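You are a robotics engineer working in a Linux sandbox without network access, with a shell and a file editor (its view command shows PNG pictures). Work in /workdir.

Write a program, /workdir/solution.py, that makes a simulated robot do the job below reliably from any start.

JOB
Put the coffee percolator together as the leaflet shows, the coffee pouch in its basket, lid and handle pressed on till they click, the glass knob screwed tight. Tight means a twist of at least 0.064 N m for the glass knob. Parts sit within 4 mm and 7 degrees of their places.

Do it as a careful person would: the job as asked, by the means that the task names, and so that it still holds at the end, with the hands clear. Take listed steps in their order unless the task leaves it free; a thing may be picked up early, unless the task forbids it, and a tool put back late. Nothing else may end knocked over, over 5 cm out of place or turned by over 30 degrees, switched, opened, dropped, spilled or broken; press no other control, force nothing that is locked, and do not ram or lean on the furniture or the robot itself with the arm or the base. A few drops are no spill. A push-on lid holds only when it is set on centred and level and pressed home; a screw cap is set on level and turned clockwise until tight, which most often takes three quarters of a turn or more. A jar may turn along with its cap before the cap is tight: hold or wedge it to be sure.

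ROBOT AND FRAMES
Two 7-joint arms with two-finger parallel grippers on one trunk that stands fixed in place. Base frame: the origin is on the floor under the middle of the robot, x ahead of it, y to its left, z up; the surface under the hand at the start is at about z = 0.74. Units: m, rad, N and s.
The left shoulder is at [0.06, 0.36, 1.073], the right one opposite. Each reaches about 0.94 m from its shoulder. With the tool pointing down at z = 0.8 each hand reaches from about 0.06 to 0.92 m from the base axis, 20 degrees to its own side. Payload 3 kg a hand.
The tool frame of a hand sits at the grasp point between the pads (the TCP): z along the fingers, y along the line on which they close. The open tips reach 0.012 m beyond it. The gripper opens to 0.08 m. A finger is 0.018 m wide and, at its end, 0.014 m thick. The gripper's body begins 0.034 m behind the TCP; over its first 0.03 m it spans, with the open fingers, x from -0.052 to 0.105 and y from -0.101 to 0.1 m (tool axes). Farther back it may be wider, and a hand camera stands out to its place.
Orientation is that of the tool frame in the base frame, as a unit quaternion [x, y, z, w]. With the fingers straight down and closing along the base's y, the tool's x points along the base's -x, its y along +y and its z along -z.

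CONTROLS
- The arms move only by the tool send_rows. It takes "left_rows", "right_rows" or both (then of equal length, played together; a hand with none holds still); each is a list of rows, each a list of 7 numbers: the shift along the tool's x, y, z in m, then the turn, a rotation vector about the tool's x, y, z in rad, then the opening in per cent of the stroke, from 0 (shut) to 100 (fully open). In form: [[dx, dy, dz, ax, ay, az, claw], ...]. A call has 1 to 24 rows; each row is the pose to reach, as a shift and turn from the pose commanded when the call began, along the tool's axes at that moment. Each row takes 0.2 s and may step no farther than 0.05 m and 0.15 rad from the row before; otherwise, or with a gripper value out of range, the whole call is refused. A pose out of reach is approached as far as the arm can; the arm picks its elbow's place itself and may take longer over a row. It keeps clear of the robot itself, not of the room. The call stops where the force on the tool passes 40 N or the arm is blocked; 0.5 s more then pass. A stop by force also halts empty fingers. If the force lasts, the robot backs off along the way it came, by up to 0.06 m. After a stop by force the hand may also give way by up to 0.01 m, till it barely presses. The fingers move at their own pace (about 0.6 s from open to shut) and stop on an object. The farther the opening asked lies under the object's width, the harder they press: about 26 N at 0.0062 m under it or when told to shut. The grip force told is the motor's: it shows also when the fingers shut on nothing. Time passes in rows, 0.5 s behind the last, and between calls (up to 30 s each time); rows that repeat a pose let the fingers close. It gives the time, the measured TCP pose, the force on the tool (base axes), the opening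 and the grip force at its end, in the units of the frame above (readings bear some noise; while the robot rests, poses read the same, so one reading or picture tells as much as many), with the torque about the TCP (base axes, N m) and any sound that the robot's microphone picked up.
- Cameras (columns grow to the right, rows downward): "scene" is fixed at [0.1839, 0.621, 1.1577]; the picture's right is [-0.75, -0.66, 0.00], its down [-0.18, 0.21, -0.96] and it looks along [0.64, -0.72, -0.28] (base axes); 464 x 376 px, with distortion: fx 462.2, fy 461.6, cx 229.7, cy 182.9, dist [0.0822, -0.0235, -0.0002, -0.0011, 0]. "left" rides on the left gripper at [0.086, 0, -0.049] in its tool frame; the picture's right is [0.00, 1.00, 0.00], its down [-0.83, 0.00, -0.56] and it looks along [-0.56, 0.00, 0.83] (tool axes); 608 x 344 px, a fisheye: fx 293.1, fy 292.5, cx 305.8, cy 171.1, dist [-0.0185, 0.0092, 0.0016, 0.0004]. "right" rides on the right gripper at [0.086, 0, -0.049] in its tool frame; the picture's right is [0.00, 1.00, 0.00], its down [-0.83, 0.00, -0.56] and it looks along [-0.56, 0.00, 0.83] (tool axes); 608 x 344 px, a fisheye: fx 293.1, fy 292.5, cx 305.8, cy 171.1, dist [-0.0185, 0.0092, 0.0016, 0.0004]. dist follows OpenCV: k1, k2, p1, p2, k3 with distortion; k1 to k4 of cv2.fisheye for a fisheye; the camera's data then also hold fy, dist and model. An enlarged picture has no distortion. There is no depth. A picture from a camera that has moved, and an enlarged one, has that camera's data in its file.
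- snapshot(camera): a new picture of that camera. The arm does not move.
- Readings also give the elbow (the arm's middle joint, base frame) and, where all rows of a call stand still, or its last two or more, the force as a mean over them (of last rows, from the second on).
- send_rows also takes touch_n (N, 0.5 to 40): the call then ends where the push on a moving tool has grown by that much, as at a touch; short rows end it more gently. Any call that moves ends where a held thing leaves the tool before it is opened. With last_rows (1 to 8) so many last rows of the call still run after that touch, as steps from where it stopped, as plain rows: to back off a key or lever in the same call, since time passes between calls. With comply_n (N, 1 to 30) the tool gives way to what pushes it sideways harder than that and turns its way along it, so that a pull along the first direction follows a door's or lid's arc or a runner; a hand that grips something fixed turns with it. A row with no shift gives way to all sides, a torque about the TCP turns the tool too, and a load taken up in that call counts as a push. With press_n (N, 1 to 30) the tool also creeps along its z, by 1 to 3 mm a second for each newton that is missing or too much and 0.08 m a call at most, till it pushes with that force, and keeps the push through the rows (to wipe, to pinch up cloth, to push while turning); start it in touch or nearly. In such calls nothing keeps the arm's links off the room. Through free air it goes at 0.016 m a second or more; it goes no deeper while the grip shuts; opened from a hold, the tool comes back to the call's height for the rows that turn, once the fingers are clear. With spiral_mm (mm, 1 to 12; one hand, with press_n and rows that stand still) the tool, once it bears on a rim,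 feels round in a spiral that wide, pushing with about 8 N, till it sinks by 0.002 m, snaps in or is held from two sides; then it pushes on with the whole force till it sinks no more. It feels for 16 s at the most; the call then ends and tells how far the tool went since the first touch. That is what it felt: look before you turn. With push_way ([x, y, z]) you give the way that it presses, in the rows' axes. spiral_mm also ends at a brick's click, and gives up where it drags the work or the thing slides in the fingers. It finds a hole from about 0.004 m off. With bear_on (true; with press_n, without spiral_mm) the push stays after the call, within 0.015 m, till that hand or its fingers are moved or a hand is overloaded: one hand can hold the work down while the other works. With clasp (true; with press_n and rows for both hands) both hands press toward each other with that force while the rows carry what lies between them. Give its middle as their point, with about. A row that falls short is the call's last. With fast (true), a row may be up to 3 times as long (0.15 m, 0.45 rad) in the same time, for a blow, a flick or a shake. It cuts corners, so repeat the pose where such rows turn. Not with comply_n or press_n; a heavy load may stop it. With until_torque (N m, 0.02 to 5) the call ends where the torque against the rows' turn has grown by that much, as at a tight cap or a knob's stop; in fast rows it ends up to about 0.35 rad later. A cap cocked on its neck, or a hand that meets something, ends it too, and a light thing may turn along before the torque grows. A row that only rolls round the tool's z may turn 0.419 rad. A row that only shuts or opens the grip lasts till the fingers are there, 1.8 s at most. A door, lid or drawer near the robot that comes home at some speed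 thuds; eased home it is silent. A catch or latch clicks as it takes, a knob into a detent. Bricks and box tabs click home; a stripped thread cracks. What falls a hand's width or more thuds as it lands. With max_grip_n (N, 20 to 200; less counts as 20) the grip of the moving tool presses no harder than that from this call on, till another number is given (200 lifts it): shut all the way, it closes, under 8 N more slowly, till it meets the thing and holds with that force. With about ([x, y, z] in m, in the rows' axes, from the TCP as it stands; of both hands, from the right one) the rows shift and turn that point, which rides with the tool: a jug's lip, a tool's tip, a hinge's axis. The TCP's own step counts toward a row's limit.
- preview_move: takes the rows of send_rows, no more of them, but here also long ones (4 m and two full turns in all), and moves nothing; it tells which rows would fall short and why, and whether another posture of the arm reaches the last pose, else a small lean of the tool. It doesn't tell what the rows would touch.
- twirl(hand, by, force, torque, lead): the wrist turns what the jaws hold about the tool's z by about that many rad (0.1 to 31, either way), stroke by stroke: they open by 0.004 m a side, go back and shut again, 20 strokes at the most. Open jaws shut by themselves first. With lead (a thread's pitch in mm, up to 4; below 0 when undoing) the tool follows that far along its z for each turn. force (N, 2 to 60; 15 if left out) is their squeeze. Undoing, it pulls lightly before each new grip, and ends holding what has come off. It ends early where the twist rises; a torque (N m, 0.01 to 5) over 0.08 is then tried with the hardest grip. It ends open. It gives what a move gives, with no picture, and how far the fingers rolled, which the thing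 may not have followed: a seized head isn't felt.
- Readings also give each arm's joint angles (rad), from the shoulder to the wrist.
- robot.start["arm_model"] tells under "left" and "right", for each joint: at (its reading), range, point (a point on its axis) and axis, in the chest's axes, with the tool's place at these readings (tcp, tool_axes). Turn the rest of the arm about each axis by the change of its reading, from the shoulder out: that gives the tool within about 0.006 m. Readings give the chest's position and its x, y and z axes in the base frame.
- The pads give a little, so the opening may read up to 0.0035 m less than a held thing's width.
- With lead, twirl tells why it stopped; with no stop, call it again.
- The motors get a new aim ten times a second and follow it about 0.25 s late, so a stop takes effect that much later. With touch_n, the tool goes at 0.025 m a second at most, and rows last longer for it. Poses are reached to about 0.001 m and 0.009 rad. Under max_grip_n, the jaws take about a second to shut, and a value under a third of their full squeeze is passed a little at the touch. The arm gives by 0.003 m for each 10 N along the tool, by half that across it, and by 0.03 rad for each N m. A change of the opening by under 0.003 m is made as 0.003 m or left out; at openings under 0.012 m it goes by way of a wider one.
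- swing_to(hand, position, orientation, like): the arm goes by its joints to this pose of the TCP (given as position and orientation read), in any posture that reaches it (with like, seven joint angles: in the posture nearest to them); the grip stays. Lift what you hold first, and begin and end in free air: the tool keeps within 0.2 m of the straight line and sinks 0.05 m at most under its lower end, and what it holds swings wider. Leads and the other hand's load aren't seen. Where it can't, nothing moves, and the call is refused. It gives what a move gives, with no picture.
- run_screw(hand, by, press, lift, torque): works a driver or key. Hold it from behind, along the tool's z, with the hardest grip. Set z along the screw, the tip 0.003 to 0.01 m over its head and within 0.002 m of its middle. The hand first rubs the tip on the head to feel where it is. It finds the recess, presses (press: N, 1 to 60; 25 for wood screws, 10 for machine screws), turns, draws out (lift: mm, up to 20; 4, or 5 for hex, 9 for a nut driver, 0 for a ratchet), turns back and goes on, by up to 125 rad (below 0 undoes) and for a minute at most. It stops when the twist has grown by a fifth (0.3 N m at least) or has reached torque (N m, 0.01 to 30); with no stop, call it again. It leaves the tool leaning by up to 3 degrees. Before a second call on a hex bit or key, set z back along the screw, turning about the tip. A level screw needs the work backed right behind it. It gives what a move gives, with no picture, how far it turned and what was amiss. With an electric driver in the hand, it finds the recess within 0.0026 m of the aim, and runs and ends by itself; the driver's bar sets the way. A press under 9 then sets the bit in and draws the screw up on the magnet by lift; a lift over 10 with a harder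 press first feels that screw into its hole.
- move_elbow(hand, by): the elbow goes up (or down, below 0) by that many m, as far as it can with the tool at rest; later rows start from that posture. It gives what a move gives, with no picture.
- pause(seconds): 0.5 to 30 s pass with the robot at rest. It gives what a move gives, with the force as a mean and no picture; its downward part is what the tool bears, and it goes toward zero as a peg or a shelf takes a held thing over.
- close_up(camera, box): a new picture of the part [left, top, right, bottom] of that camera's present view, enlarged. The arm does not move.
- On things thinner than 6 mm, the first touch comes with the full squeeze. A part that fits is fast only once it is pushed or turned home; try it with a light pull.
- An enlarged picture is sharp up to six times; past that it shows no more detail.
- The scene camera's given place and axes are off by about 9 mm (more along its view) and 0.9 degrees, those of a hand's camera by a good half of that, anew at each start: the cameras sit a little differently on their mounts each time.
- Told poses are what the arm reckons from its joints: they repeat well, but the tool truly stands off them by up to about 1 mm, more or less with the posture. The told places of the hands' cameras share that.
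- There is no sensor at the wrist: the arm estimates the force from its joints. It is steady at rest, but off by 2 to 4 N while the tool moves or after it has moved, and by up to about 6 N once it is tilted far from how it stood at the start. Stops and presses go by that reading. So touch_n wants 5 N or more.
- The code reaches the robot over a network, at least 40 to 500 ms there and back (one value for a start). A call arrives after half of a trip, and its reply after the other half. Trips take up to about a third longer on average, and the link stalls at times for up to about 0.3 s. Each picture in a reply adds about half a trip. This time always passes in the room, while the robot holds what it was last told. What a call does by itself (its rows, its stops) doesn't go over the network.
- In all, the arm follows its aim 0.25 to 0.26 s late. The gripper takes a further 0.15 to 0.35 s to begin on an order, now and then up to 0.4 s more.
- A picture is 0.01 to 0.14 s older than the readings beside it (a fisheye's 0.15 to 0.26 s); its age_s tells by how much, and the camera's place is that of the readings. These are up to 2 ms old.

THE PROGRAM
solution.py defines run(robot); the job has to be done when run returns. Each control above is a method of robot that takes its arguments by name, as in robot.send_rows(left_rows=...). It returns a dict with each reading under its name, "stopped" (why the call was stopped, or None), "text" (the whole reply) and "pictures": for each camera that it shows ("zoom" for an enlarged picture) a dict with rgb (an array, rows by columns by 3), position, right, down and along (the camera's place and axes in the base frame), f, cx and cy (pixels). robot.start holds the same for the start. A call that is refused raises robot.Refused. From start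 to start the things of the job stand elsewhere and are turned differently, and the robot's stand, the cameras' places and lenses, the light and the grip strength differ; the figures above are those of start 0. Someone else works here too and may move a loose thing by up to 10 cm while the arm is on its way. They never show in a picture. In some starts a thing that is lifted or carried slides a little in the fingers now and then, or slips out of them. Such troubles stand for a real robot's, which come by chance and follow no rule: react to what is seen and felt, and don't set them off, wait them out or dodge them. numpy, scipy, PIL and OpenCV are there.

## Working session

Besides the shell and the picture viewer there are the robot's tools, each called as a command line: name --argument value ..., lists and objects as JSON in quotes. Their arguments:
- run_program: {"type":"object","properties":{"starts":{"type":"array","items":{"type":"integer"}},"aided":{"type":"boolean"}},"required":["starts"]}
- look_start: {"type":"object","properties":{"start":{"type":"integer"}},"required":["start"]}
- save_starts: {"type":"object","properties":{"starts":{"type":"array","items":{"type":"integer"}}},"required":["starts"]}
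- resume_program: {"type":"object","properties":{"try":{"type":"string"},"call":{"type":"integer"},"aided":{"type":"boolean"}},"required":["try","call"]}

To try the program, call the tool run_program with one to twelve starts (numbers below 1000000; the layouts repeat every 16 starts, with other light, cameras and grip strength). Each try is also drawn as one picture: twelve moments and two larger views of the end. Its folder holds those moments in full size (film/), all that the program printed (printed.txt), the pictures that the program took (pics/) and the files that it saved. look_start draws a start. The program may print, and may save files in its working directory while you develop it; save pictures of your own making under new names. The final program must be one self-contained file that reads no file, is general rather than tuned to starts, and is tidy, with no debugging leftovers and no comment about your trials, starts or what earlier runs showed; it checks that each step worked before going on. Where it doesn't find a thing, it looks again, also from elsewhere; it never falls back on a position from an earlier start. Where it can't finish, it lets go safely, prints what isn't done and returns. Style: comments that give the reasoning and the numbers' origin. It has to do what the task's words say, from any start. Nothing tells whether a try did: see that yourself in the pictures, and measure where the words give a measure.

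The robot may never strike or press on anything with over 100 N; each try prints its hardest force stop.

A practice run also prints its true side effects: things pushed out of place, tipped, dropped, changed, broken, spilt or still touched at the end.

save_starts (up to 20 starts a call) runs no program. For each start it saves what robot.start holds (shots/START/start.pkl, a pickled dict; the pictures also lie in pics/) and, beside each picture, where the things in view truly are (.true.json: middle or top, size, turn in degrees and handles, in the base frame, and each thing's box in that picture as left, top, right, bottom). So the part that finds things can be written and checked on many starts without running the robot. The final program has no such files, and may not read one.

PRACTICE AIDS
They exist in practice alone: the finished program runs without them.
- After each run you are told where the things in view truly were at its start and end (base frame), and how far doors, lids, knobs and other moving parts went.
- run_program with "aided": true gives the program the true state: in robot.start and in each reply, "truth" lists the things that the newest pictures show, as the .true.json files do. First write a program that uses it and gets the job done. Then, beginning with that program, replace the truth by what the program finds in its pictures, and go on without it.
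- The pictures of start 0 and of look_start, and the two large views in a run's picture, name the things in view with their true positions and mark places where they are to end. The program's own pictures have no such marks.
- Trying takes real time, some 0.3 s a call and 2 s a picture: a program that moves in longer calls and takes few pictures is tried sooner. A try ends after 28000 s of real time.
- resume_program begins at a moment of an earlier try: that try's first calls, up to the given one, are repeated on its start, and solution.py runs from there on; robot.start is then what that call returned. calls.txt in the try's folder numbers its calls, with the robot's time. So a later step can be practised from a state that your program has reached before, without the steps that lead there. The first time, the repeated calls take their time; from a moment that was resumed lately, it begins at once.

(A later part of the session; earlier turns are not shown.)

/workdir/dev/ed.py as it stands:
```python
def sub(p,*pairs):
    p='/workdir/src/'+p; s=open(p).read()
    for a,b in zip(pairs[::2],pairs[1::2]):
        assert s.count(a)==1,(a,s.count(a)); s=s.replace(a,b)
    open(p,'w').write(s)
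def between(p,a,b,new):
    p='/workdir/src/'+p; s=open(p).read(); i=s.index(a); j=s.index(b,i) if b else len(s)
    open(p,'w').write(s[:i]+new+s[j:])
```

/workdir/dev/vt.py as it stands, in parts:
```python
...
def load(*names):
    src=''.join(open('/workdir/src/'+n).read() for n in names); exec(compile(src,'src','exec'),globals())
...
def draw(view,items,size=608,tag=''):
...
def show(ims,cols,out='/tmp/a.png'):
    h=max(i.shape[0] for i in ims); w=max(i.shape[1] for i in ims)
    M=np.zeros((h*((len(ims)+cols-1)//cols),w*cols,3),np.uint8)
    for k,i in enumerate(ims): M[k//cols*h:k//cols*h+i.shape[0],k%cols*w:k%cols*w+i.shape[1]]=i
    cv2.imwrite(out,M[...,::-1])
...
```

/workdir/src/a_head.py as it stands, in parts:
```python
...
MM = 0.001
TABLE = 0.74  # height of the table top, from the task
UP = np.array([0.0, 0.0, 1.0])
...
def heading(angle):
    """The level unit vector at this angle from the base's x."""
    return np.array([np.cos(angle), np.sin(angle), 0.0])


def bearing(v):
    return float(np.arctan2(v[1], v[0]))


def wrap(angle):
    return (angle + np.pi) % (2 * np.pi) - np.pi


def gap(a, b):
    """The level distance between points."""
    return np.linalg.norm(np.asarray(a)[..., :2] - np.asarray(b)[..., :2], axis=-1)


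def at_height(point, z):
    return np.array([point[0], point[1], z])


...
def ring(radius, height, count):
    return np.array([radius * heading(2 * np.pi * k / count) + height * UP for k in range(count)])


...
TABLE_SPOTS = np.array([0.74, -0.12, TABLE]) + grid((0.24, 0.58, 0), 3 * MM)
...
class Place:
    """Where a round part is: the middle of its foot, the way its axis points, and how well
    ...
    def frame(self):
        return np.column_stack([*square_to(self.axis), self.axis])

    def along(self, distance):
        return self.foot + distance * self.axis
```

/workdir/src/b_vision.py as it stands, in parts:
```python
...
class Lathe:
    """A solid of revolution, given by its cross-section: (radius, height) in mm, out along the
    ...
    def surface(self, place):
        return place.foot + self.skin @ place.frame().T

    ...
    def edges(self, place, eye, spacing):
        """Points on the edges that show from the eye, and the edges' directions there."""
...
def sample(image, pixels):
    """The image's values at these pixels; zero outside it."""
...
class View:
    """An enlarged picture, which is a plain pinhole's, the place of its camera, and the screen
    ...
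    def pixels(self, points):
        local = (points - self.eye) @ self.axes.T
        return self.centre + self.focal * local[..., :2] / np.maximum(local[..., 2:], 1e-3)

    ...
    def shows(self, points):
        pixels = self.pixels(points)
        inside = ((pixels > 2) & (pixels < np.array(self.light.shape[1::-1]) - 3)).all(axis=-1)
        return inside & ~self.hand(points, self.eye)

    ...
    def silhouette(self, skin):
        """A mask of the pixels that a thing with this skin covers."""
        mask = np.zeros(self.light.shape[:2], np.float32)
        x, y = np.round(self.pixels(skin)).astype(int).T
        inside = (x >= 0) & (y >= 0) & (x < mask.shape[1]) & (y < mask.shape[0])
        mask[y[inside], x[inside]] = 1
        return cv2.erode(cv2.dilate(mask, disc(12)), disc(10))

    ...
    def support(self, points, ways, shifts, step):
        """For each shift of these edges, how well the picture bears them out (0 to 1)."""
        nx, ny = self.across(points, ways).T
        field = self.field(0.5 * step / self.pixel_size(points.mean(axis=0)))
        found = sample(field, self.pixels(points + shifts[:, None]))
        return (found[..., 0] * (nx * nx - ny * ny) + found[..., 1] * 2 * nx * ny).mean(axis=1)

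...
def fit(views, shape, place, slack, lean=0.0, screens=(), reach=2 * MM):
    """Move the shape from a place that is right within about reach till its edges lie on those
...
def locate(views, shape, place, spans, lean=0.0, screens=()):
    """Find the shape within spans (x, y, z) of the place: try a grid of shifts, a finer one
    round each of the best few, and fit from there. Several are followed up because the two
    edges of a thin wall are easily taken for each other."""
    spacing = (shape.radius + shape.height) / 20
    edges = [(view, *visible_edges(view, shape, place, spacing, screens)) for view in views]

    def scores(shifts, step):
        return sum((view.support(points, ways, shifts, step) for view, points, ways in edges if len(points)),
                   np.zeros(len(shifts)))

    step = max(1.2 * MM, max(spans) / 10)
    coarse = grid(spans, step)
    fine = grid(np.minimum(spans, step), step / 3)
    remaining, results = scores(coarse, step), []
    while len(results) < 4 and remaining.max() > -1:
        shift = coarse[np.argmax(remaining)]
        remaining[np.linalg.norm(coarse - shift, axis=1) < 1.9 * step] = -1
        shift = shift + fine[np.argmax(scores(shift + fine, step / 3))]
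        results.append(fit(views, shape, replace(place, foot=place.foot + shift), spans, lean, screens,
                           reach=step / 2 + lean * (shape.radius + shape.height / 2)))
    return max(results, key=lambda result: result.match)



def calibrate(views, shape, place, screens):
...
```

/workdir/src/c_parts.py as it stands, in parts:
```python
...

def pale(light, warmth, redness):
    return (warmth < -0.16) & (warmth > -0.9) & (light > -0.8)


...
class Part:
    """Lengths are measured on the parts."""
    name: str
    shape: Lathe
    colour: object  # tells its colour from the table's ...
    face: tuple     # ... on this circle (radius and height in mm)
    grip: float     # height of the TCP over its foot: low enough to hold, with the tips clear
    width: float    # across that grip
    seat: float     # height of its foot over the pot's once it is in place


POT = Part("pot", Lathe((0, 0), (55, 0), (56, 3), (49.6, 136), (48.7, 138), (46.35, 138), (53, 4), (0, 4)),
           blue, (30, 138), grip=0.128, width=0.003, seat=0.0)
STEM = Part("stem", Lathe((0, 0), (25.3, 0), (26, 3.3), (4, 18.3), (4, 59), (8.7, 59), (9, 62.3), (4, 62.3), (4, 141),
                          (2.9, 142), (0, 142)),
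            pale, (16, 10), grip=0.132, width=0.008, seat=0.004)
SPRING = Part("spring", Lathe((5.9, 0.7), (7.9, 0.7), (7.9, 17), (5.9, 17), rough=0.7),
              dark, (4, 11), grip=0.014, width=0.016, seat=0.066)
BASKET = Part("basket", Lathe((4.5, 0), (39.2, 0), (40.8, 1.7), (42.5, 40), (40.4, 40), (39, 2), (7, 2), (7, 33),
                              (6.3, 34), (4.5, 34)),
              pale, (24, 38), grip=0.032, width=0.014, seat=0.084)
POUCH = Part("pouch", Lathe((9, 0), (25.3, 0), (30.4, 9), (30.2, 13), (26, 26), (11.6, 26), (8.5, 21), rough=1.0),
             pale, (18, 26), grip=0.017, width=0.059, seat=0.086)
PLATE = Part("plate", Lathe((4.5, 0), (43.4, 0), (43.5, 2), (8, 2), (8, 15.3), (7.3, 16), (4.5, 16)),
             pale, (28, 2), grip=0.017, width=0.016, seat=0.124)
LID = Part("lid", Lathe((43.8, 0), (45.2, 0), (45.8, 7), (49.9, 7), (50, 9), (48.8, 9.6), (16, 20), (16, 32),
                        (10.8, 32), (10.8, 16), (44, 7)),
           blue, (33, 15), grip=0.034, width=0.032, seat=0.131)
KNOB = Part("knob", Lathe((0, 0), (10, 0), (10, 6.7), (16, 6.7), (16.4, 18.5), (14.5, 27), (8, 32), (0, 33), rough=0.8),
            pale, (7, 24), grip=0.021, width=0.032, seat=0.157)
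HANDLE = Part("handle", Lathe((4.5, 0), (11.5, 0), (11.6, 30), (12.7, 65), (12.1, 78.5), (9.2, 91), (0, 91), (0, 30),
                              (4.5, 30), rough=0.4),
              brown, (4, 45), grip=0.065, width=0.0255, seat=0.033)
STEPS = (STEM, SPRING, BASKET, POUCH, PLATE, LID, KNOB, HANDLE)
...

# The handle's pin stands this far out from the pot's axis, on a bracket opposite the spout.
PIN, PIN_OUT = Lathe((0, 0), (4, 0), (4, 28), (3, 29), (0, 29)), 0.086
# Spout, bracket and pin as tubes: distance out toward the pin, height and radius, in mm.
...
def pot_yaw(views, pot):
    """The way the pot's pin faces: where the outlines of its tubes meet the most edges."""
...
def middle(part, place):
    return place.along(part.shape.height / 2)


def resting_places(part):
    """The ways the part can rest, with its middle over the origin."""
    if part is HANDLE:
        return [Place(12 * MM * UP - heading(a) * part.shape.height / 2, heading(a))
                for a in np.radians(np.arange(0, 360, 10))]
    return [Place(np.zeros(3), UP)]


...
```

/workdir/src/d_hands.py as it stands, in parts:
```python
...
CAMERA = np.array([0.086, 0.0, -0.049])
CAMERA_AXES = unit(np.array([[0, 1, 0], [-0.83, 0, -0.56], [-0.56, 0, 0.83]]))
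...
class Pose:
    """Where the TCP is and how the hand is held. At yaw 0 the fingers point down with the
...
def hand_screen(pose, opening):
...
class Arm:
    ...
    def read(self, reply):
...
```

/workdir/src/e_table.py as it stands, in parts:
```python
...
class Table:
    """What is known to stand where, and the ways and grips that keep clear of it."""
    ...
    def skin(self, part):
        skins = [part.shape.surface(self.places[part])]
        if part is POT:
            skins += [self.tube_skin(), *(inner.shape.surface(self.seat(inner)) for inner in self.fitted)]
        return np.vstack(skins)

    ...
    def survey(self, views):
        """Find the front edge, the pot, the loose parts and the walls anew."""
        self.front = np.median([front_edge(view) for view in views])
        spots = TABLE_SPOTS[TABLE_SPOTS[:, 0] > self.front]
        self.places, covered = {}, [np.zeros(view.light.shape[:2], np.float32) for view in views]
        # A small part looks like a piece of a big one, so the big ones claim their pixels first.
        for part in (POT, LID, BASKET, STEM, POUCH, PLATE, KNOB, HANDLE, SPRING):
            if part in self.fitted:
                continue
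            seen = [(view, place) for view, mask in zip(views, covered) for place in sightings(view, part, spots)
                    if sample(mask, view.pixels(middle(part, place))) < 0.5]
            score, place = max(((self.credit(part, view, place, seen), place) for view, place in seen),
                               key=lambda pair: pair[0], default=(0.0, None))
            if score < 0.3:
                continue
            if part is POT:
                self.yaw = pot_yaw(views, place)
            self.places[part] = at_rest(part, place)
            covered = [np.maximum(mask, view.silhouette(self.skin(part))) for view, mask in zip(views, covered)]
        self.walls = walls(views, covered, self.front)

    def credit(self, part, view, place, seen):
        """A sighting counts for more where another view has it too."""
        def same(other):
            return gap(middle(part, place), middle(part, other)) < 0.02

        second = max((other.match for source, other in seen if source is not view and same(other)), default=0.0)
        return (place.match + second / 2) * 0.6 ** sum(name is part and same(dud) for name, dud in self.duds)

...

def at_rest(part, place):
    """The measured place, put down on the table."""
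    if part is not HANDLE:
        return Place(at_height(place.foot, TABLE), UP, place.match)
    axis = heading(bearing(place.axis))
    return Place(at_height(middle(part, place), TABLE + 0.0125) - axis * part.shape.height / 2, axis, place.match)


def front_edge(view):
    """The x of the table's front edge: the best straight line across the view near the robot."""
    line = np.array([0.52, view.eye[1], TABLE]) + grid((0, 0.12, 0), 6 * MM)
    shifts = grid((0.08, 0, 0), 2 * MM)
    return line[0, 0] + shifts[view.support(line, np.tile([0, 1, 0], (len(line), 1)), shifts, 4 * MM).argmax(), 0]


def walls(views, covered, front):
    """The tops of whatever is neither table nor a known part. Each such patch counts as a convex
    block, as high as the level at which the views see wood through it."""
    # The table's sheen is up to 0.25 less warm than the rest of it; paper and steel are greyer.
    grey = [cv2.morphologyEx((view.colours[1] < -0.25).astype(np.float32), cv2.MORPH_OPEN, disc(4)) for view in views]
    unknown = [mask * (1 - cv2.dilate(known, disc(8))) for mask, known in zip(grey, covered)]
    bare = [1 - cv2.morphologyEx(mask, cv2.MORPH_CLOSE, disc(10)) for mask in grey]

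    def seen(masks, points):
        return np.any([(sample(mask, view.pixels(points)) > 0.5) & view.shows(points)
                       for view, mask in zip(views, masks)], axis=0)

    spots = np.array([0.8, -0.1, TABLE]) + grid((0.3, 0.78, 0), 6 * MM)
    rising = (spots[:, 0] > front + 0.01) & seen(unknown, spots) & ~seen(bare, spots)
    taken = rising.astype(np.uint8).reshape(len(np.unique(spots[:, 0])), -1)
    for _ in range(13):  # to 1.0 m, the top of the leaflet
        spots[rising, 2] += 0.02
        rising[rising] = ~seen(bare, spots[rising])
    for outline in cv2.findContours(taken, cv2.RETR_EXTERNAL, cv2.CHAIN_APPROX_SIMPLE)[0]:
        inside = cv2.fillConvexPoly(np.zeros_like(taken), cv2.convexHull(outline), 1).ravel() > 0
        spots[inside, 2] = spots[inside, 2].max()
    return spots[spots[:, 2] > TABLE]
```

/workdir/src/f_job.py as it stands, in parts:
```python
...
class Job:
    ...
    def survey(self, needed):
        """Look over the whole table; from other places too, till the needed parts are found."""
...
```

View /tmp/a.png

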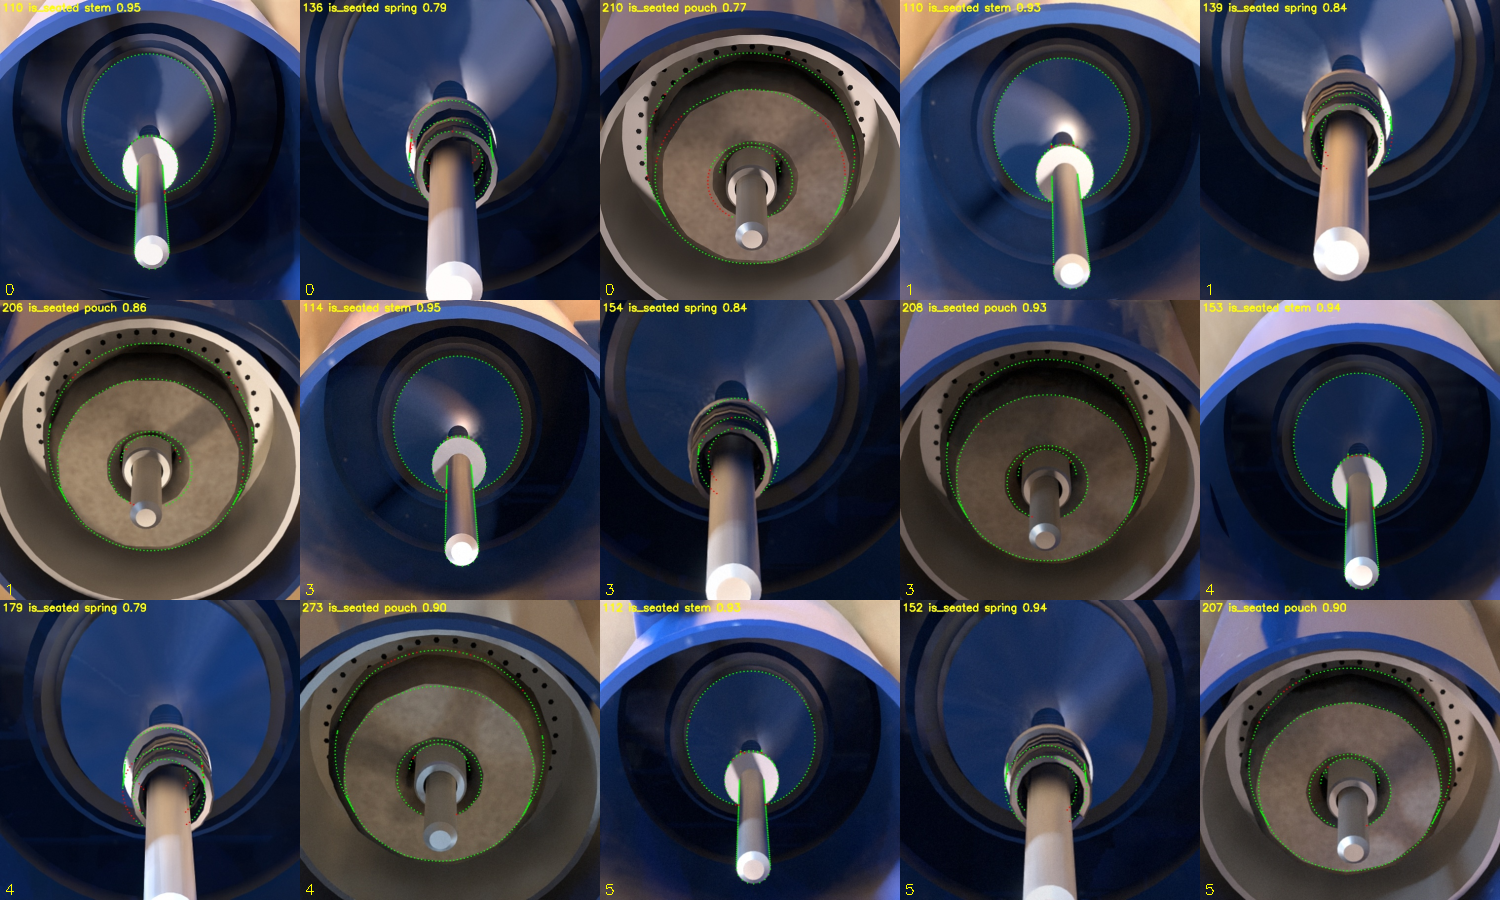

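```bash
cd /workdir && cp -r src /tmp/src_019 && cat > /tmp/e1.py <<'EOF'
exec(open('/workdir/dev/ed.py').read())
sub('a_head.py',
'''    def along(self, distance):
        return self.foot + distance * self.axis
''','''    def along(self, distance):
        return self.foot + distance * self.axis

    def moved(self, shift):
        return replace(self, foot=self.foot + shift)

    def lies(self):
        return self.axis[2] < 0.7
''',
'''def bearing(v):''','''def sloping(angle, slope):
    return np.cos(slope) * heading(angle) + np.sin(slope) * UP


def bearing(v):''')
sub('b_vision.py','replace(place, foot=place.foot + shift)','place.moved(shift)','''key=lambda result: result.match)


''','''key=lambda result: result.match)

''')
sub('c_parts.py',
'''def pale(light''','''def cool(light, warmth, redness):
    return warmth < -0.16


def pale(light''',
'''    seat: float     # height of its foot over the pot's once it is in place
''','''    seat: float     # height of its foot over the pot's once it is in place
    lying: tuple = ()  # if it can lie on its side: the slope of its axis then, and its grip
''',
"blue, (30, 138)","cool, (30, 138)",
"width=0.008, seat=0.004)","width=0.008, seat=0.004, lying=(-0.158, 0.08))",
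"width=0.016, seat=0.066)","width=0.016, seat=0.066, lying=(0.0, 0.0085))",
"seat=0.086)","seat=0.087)",
"width=0.032, seat=0.157)","width=0.032, seat=0.157, lying=(0.0, 0.016))",
"width=0.0255, seat=0.033)","width=0.0255, seat=0.032, lying=(0.018, 0.065))",
"Lathe((0, 0), (4, 0), (4, 28), (3, 29), (0, 29)), 0.086","Lathe((0, 0), (4, 0), (4, 29), (3, 30), (0, 30)), 0.086",
"# The handle's pin stands","RIM = ring(POT.shape.radius, POT.shape.height, 12)\n# The handle's pin stands")
between('c_parts.py','def resting_places',None,'''def at_rest(part, place):
    """The measured place, put down on the table. Only the stem is long enough to lie at any
    slope, with its tip propped on something."""
    if not place.lies():
        return Place(at_height(place.foot, TABLE), UP, place.match)
    axis = place.axis if part is STEM else sloping(bearing(place.axis), part.lying[0])
    place = Place(middle(part, place) - axis * part.shape.height / 2, axis, place.match)
    return place.moved((TABLE - part.shape.surface(place)[:, 2].min()) * UP)


def resting_places(part, fallen):
    """The ways the part can rest on the table, with its middle over the origin."""
    axes = [] if part is HANDLE else [UP]
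    if part is HANDLE or fallen and part.lying:
        axes += [sloping(angle, part.lying[0]) for angle in np.radians(np.arange(0, 360, 10))]
    return [at_rest(part, Place(-axis * part.shape.height / 2, axis)).moved(-TABLE * UP) for axis in axes]


def sightings(view, part, spots, fallen):
    """The likeliest places of the part among these spots of the table, in one wide view."""
    member = part.colour(*view.colours).astype(np.float32)
    circle = ring(*np.array(part.face) * MM, 10)
    if part is HANDLE:
        circle += np.outer(np.linspace(-35, 35, len(circle)) * MM, UP)
    near = cv2.dilate(member, np.ones((5, 5)))
    peaks = []
    for rest in resting_places(part, fallen):
        face = rest.foot + circle @ rest.frame().T
        likely = spots[sample(near, view.pixels(spots + face[4])) > 0.5]
        share = sample(member, view.pixels(likely[:, None] + face)).mean(axis=1)
        likely, share = likely[share > 0.55], share[share > 0.55]
        # Within a tile of 5 cm the same edges show, so they are worked out once for it.
        tiles = np.floor(likely[:, :2] / 0.05) @ [1000, 1]
        for tile in np.unique(tiles):
            inside = tiles == tile
            centre = likely[inside].mean(axis=0)
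            points, ways = part.shape.edges(rest.moved(centre), view.eye, (part.shape.radius + part.shape.height) / 14)
            scores = share[inside] * view.support(points, ways, likely[inside] - centre, 3 * MM)
            best = scores.argmax()
            peaks.append((scores[best], share[inside][best], rest.moved(likely[inside][best])))
    found = []
    for _, share, place in sorted(peaks, key=lambda peak: -peak[0]):
        if all(gap(middle(part, place), middle(part, other)) > 0.015 for other in found):
            place = fit([view], part.shape, place, (5 * MM, 5 * MM, 4 * MM), lean=0.1 * place.lies(), reach=3 * MM)
            points, _ = part.shape.edges(place, view.eye, 3 * MM)
            found.append(replace(place, match=place.match * share * view.shows(points).mean()))
            if len(found) == 4:
                break
    return found
''')
between('e_table.py','def at_rest','def front_edge','')
between('e_table.py','        # A small part looks like a piece','        self.walls = walls(','''        # A small part looks like a piece of a big one, so the big ones claim their pixels first.
        # Faint sightings, and parts that have fallen over, have to wait for a second round.
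        for fallen, part in product((False, True), (POT, LID, BASKET, STEM, POUCH, PLATE, KNOB, HANDLE, SPRING)):
            if part in self.fitted or part in self.places:
                continue
            seen = [(view, place) for view, mask in zip(views, covered) for place in sightings(view, part, spots, fallen)
                    if sample(mask, view.pixels(middle(part, place))) < 0.5]
            score, place = max(((self.credit(part, view, place, seen), place) for view, place in seen),
                               key=lambda pair: pair[0], default=(0.0, None))
            if score < (0.3 if fallen or part is POT else 0.6):
                continue
            if part is POT:
                self.yaw = pot_yaw(views, place)
            self.places[part] = at_rest(part, place)
            covered = [np.maximum(mask, view.silhouette(self.skin(part))) for view, mask in zip(views, covered)]
''')
EOF
python3 /tmp/e1.py; cat /tmp/t10.py; cat /tmp/t12.py; ls runs/019_start6/pics | head -5; ls runs/019_start6/pics/*zoom.png | wc -l; grep -c close_up runs/019_start6/calls.txt; grep -n "calibrated\|survey" runs/019_start6/printed.txt | cut -c1-120
```

```text
exec(open('/workdir/dev/vt.py').read())
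ims=[]; W={}
for d in sorted(glob.glob('runs/016_*')):
    L=pickle.load(open(d+'/log.pkl','rb')); T=L[-1]['all']; V=[mkview(e) for e in L]; t0=time.time(); o=[]
    tb=Table([]); tb.survey(V)
    for part in (POT,)+STEPS:
        tp=tplace(part,T)
        if part not in tb.places: o.append(part.name+' MISSING'); continue
        p=tb.places[part]; e=gap(middle(part,p),middle(part,tp))*1e3
        o.append('%s %.2f %.0f%s'%(part.name[:3],p.match,e,'!!!' if e>13 else ''))
        if part is POT: o.append('yaw%.0f'%np.degrees(wrap(tb.yaw-tp.match)))
        if part is HANDLE: o.append('dir%.0f'%np.degrees(wrap(bearing(p.axis)-bearing(tp.axis))))
    print(d[-2:],'%.0fs'%(time.time()-t0),'%.3f'%tb.front,' | '.join(o))
    H=Relief(tb.obstacles(),.003).heights; ims.append(cv2.applyColorMap(np.clip(H*950,0,255).astype(np.uint8),cv2.COLORMAP_JET).transpose(1,0,2)[::-1,::-1,::-1][:240].copy()); W[int(d[-2:])%16]=tb.walls
    cv2.putText(ims[-1],d[-2:],(5,230),0,.7,(255,255,255))
show(ims,3); pickle.dump(W,open('/workdir/dev/walls.pkl','wb'))
exec(open('/workdir/dev/vt.py').read())
W=pickle.load(open('/workdir/dev/walls.pkl','rb'))
def desc(g): return 'None' if g is None else '%s%s t%.0f r%.0f y%.0f c%.1f'%(g.arm.name[0],'' if g.direct else '*',np.degrees(g.pose.tilt),np.degrees(g.pose.roll),np.degrees(g.pose.yaw),g.cost)
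def take(tb,part,g):
    a=g.arm; a.pose=g.pose; a.part,a.taken,a.load=part,g.pose,g.pose.inward(tb.skin(part)); a.note_hold(tb.places.pop(part)); return a
for s in range(16):
    T=layout(s); arms=[Arm(FakeRobot,h) for h in('left','right')]; tb=Table(arms); tb.front=.53; t0=time.time()
    for a in arms: a.calibrated=True
    tb.walls=W.get(s,np.zeros((0,3)))
    for part in (POT,)+STEPS: tb.places[part]=tplace(part,T)
    tb.yaw=tb.places[POT].match
    def roomy(t): return all(a.works_at(t.places[POT]) for a in arms) and all((g:=t.grasp(p)) and g.cost<18 for p in STEPS)
    o=[]
    if not roomy(tb):
        g=tb.grasp(POT); o.append('pot '+desc(g)); old=tb.places[POT]; a=take(tb,POT,g); b=tb.berth(a,np.array([.64,0]),roomy)
        tb.places[POT]=at_rest(POT,a.held(b)) if b else old; o.append('-> %s'%(tb.places[POT].foot[:2].round(3) if b else 'NONE')); a.part=None
    o.append('(%.0fs)'%(time.time()-t0))
    for part in STEPS:
        for k in range(3):
            g=tb.grasp(part); o.append(('| '+part.name[:3] if k==0 else '')+' '+desc(g))
            if g is None or g.direct: break
            old=tb.places[part]; a=take(tb,part,g); b=tb.berth(a,middle(part,old),lambda t:(h:=t.grasp(part)) and h.direct and h.cost<2.5); a.part=None
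            tb.places[part]=at_rest(part,a.held(b)) if b else old; o.append('->%.2f'%gap(middle(part,old),middle(part,tb.places[part])) if b else '->NONE')
            if not b: break
        tb.places.pop(part); tb.fitted.append(part)
    print(s,*o,'(%.0fs)'%(time.time()-t0),flush=True)
000_left.json
000_left.png
000_right.json
000_right.png
000_scene.json
56
56
2:[15 31s] survey front 0.534 yaw 84 pot 0.57 (0.675,0.026) lid 0.98 (0.741,-0.266) basket 0.60 (0.650,0.268) stem 0.65 
3:[38 78s] calibrated left [ 6.1  0.4 -8.5  2.4  3.   7.2] [0.6709 0.0334 0.74  ] miss 0.39
4:[62 126s] calibrated right [ -2.   -1.1  -8.  -10.6  -6.4  10.7] [0.6721 0.0321 0.74  ] miss 0.21
6:[78 166s] survey front 0.532 yaw 84 pot 0.63 (0.672,0.033) lid 0.97 (0.744,-0.270) basket 0.68 (0.646,0.276) stem 0.75
16:[105 225s] survey front 0.531 yaw 84 pot 0.61 (0.672,0.033) lid 0.98 (0.744,-0.270) basket 0.70 (0.646,0.276) pouch 0
18:[119 261s] survey front 0.532 yaw 84 pot 0.71 (0.672,0.033) lid 0.98 (0.744,-0.270) basket 0.70 (0.646,0.276) stem 0.
23:[140 312s] survey front 0.532 yaw 84 pot 0.62 (0.672,0.033) lid 0.97 (0.744,-0.270) basket 0.70 (0.646,0.276) pouch 0
25:[154 347s] survey front 0.532 yaw 84 pot 0.71 (0.672,0.033) lid 0.98 (0.744,-0.270) basket 0.70 (0.646,0.276) pouch 0
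27:[169 390s] survey front 0.532 yaw 84 pot 0.71 (0.672,0.033) lid 0.98 (0.744,-0.270) basket 0.74 (0.646,0.275) stem 0.
31:[186 439s] survey front 0.532 yaw 84 pot 0.58 (0.672,0.033) lid 0.98 (0.744,-0.271) basket 0.68 (0.647,0.276) pouch 0
33:[200 475s] survey front 0.532 yaw 84 pot 0.69 (0.672,0.033) lid 0.98 (0.744,-0.271) basket 0.68 (0.647,0.276) pouch 0
35:[215 518s] survey front 0.532 yaw 84 pot 0.69 (0.672,0.033) lid 0.98 (0.744,-0.271) basket 0.74 (0.646,0.276) stem 0.
```

```bash
cd /workdir && cat >> dev/vt.py <<'EOF'
def wides(d):
    """all survey views of a run folder: (call, View)"""
    d=glob.glob('/workdir/runs/'+d)[0]; txt=open(d+('/dev.txt' if os.path.exists(d+'/dev.txt') else '/printed.txt')).read(); M={}
    for m in re.finditer(r'\[(\d+) \d+s\] calibrated (\w+) \[([^\]]*)\]',txt): M[m.group(2)]=(int(m.group(1)),np.array(m.group(3).split(),float)/1e3)
    calls=[int(l.split()[0]) for l in open(d+'/calls.txt') if 'close_up' in l]
    F=sorted(glob.glob(d+'/pics/*_zoom.png'),key=lambda f:int(f.split('/')[-1].split('_')[0])); out=[]
    for c,f in zip(calls,F):
        j=json.load(open(f[:-4]+'.json'))
        if j['position'][2]<1.10 or abs(j['right'][1])<.99 or j['f']>600: continue
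        pic={k:np.array(j[k]) for k in('position','right','down','along','f','cx','cy')}; pic['rgb']=cv2.imread(f)[...,::-1].copy()
        R=np.array([pic[k] for k in('right','down','along')]).T@CAMERA_AXES; y,r,p=Rotation.from_matrix(R).as_euler('ZXY')
        pose=Pose(pic['position']-R@CAMERA,y,wrap(np.pi-p),r); h='left' if pic['position'][1]>-.06 else 'right'
        out.append((c,View(pic,M[h][1] if h in M and c>M[h][0] else np.zeros(6),hand_screen(pose,.03))))
    return out
def dsurvey(tb): return ' | '.join('%s %.2f (%.3f,%.3f)%s'%(p.name,q.match,*middle(p,q)[:2],' lies %.0f %.0f'%(np.degrees(bearing(q.axis)),np.degrees(np.arcsin(q.axis[2]))) if q.lies() else '') for p,q in tb.places.items())
EOF
cat > /tmp/t21.py <<'EOF'
exec(open('/workdir/dev/vt.py').read())
W=wides('019_start6'); print([c for c,_ in W])
V=[v for c,v in W if 90<c<=105]; t0=time.time(); tb=Table([]); tb.survey(V); print(dsurvey(tb),time.time()-t0)
ims=[draw(v,[(p.shape,q) for p,q in tb.places.items()],600) for v in V[1:3]]
for v in V:
    for s in sightings(v,STEM,TABLE_SPOTS[TABLE_SPOTS[:,0]>.53],True): print('  ',round(s.match,2),middle(STEM,s),s.axis)
    print()
W=wides('019_start0'); print([c for c,_ in W])
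V=[v for c,v in W if 220<c<=237]; t0=time.time(); tb=Table([]); tb.fitted=[STEM,SPRING,BASKET,POUCH]; tb.survey(V); print(dsurvey(tb),np.degrees(tb.yaw),time.time()-t0)
show(ims,2)
EOF
python3 /tmp/t21.py
```

```text
[4, 7, 12, 15, 67, 70, 75, 78, 94, 97, 102, 105, 109, 112, 116, 119, 129, 132, 137, 140, 144, 147, 151, 154, 158, 161, 166, 169, 175, 178, 183, 186, 190, 193, 197, 200, 204, 207, 212, 215]
pot 0.64 (0.672,0.033) | lid 0.98 (0.744,-0.270) | basket 0.70 (0.646,0.276) | pouch 0.64 (0.764,0.290) | plate 0.90 (0.670,-0.405) | knob 0.98 (0.700,-0.149) | handle 0.60 (0.864,-0.192) lies -131 1 | stem 0.42 (0.784,0.054) lies 90 -6 | spring 0.55 (0.778,0.096) lies 150 0 16.62208890914917
   0.42 [0.7845 0.0543 0.7545] [ 0.0023  0.9938 -0.1108]
   0.22 [0.6412 0.2513 0.811 ] [-0. -0.  1.]
   0.23 [0.7394 0.3263 0.7543] [-0.4678  0.8697 -0.1573]
   0.24 [0.9757 0.4483 0.7548] [ 0.4705 -0.8746 -0.1166]

   0.39 [0.7855 0.0568 0.7548] [ 0.0103  0.988  -0.1542]
   0.16 [0.5981 0.2756 0.7552] [-0.9298 -0.3176 -0.1861]
   0.17 [0.5689 0.0268 0.7554] [-0.9899 -0.0077 -0.1414]
   0.15 [ 0.9812 -0.3441  0.755 ] [ 0.1819 -0.9719 -0.1492]

   0.06 [ 0.9804 -0.2476  0.7552] [ 0.0003  0.9863 -0.165 ]
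   0.01 [ 0.9714 -0.3271  0.7553] [-0.1645 -0.9748 -0.1503]
   0.02 [ 0.9651 -0.036   0.7551] [-0.3332  0.9306 -0.1516]
   0.19 [0.7179 0.0543 0.7545] [-0.9174  0.3603 -0.1692]

   0.17 [ 0.9475 -0.2204  0.7553] [-0.6268  0.7592 -0.1756]
   0.04 [ 0.9743 -0.3509  0.7552] [ 0.004  -0.988  -0.1546]
   0.28 [ 0.9507 -0.1269  0.7551] [ 0.0239  0.9867 -0.1607]
   0.26 [ 0.8747 -0.6748  0.7547] [ 0.5096 -0.8475 -0.1486]

[4, 7, 12, 15, 77, 80, 85, 88, 226, 229, 234, 237, 241, 244, 248, 251, 255, 258, 263, 266, 272, 275, 280, 283, 287, 290, 294, 297, 301, 304, 309, 312, 318, 321, 326, 329, 333, 336, 340, 343, 347, 350, 355, 358]
pot 0.75 (0.645,0.000) | lid 0.95 (0.756,-0.316) | plate 0.82 (0.595,-0.306) | knob 0.90 (0.703,-0.451) | handle 0.81 (0.854,-0.062) lies -91 1 46.0 3.956939220428467
```

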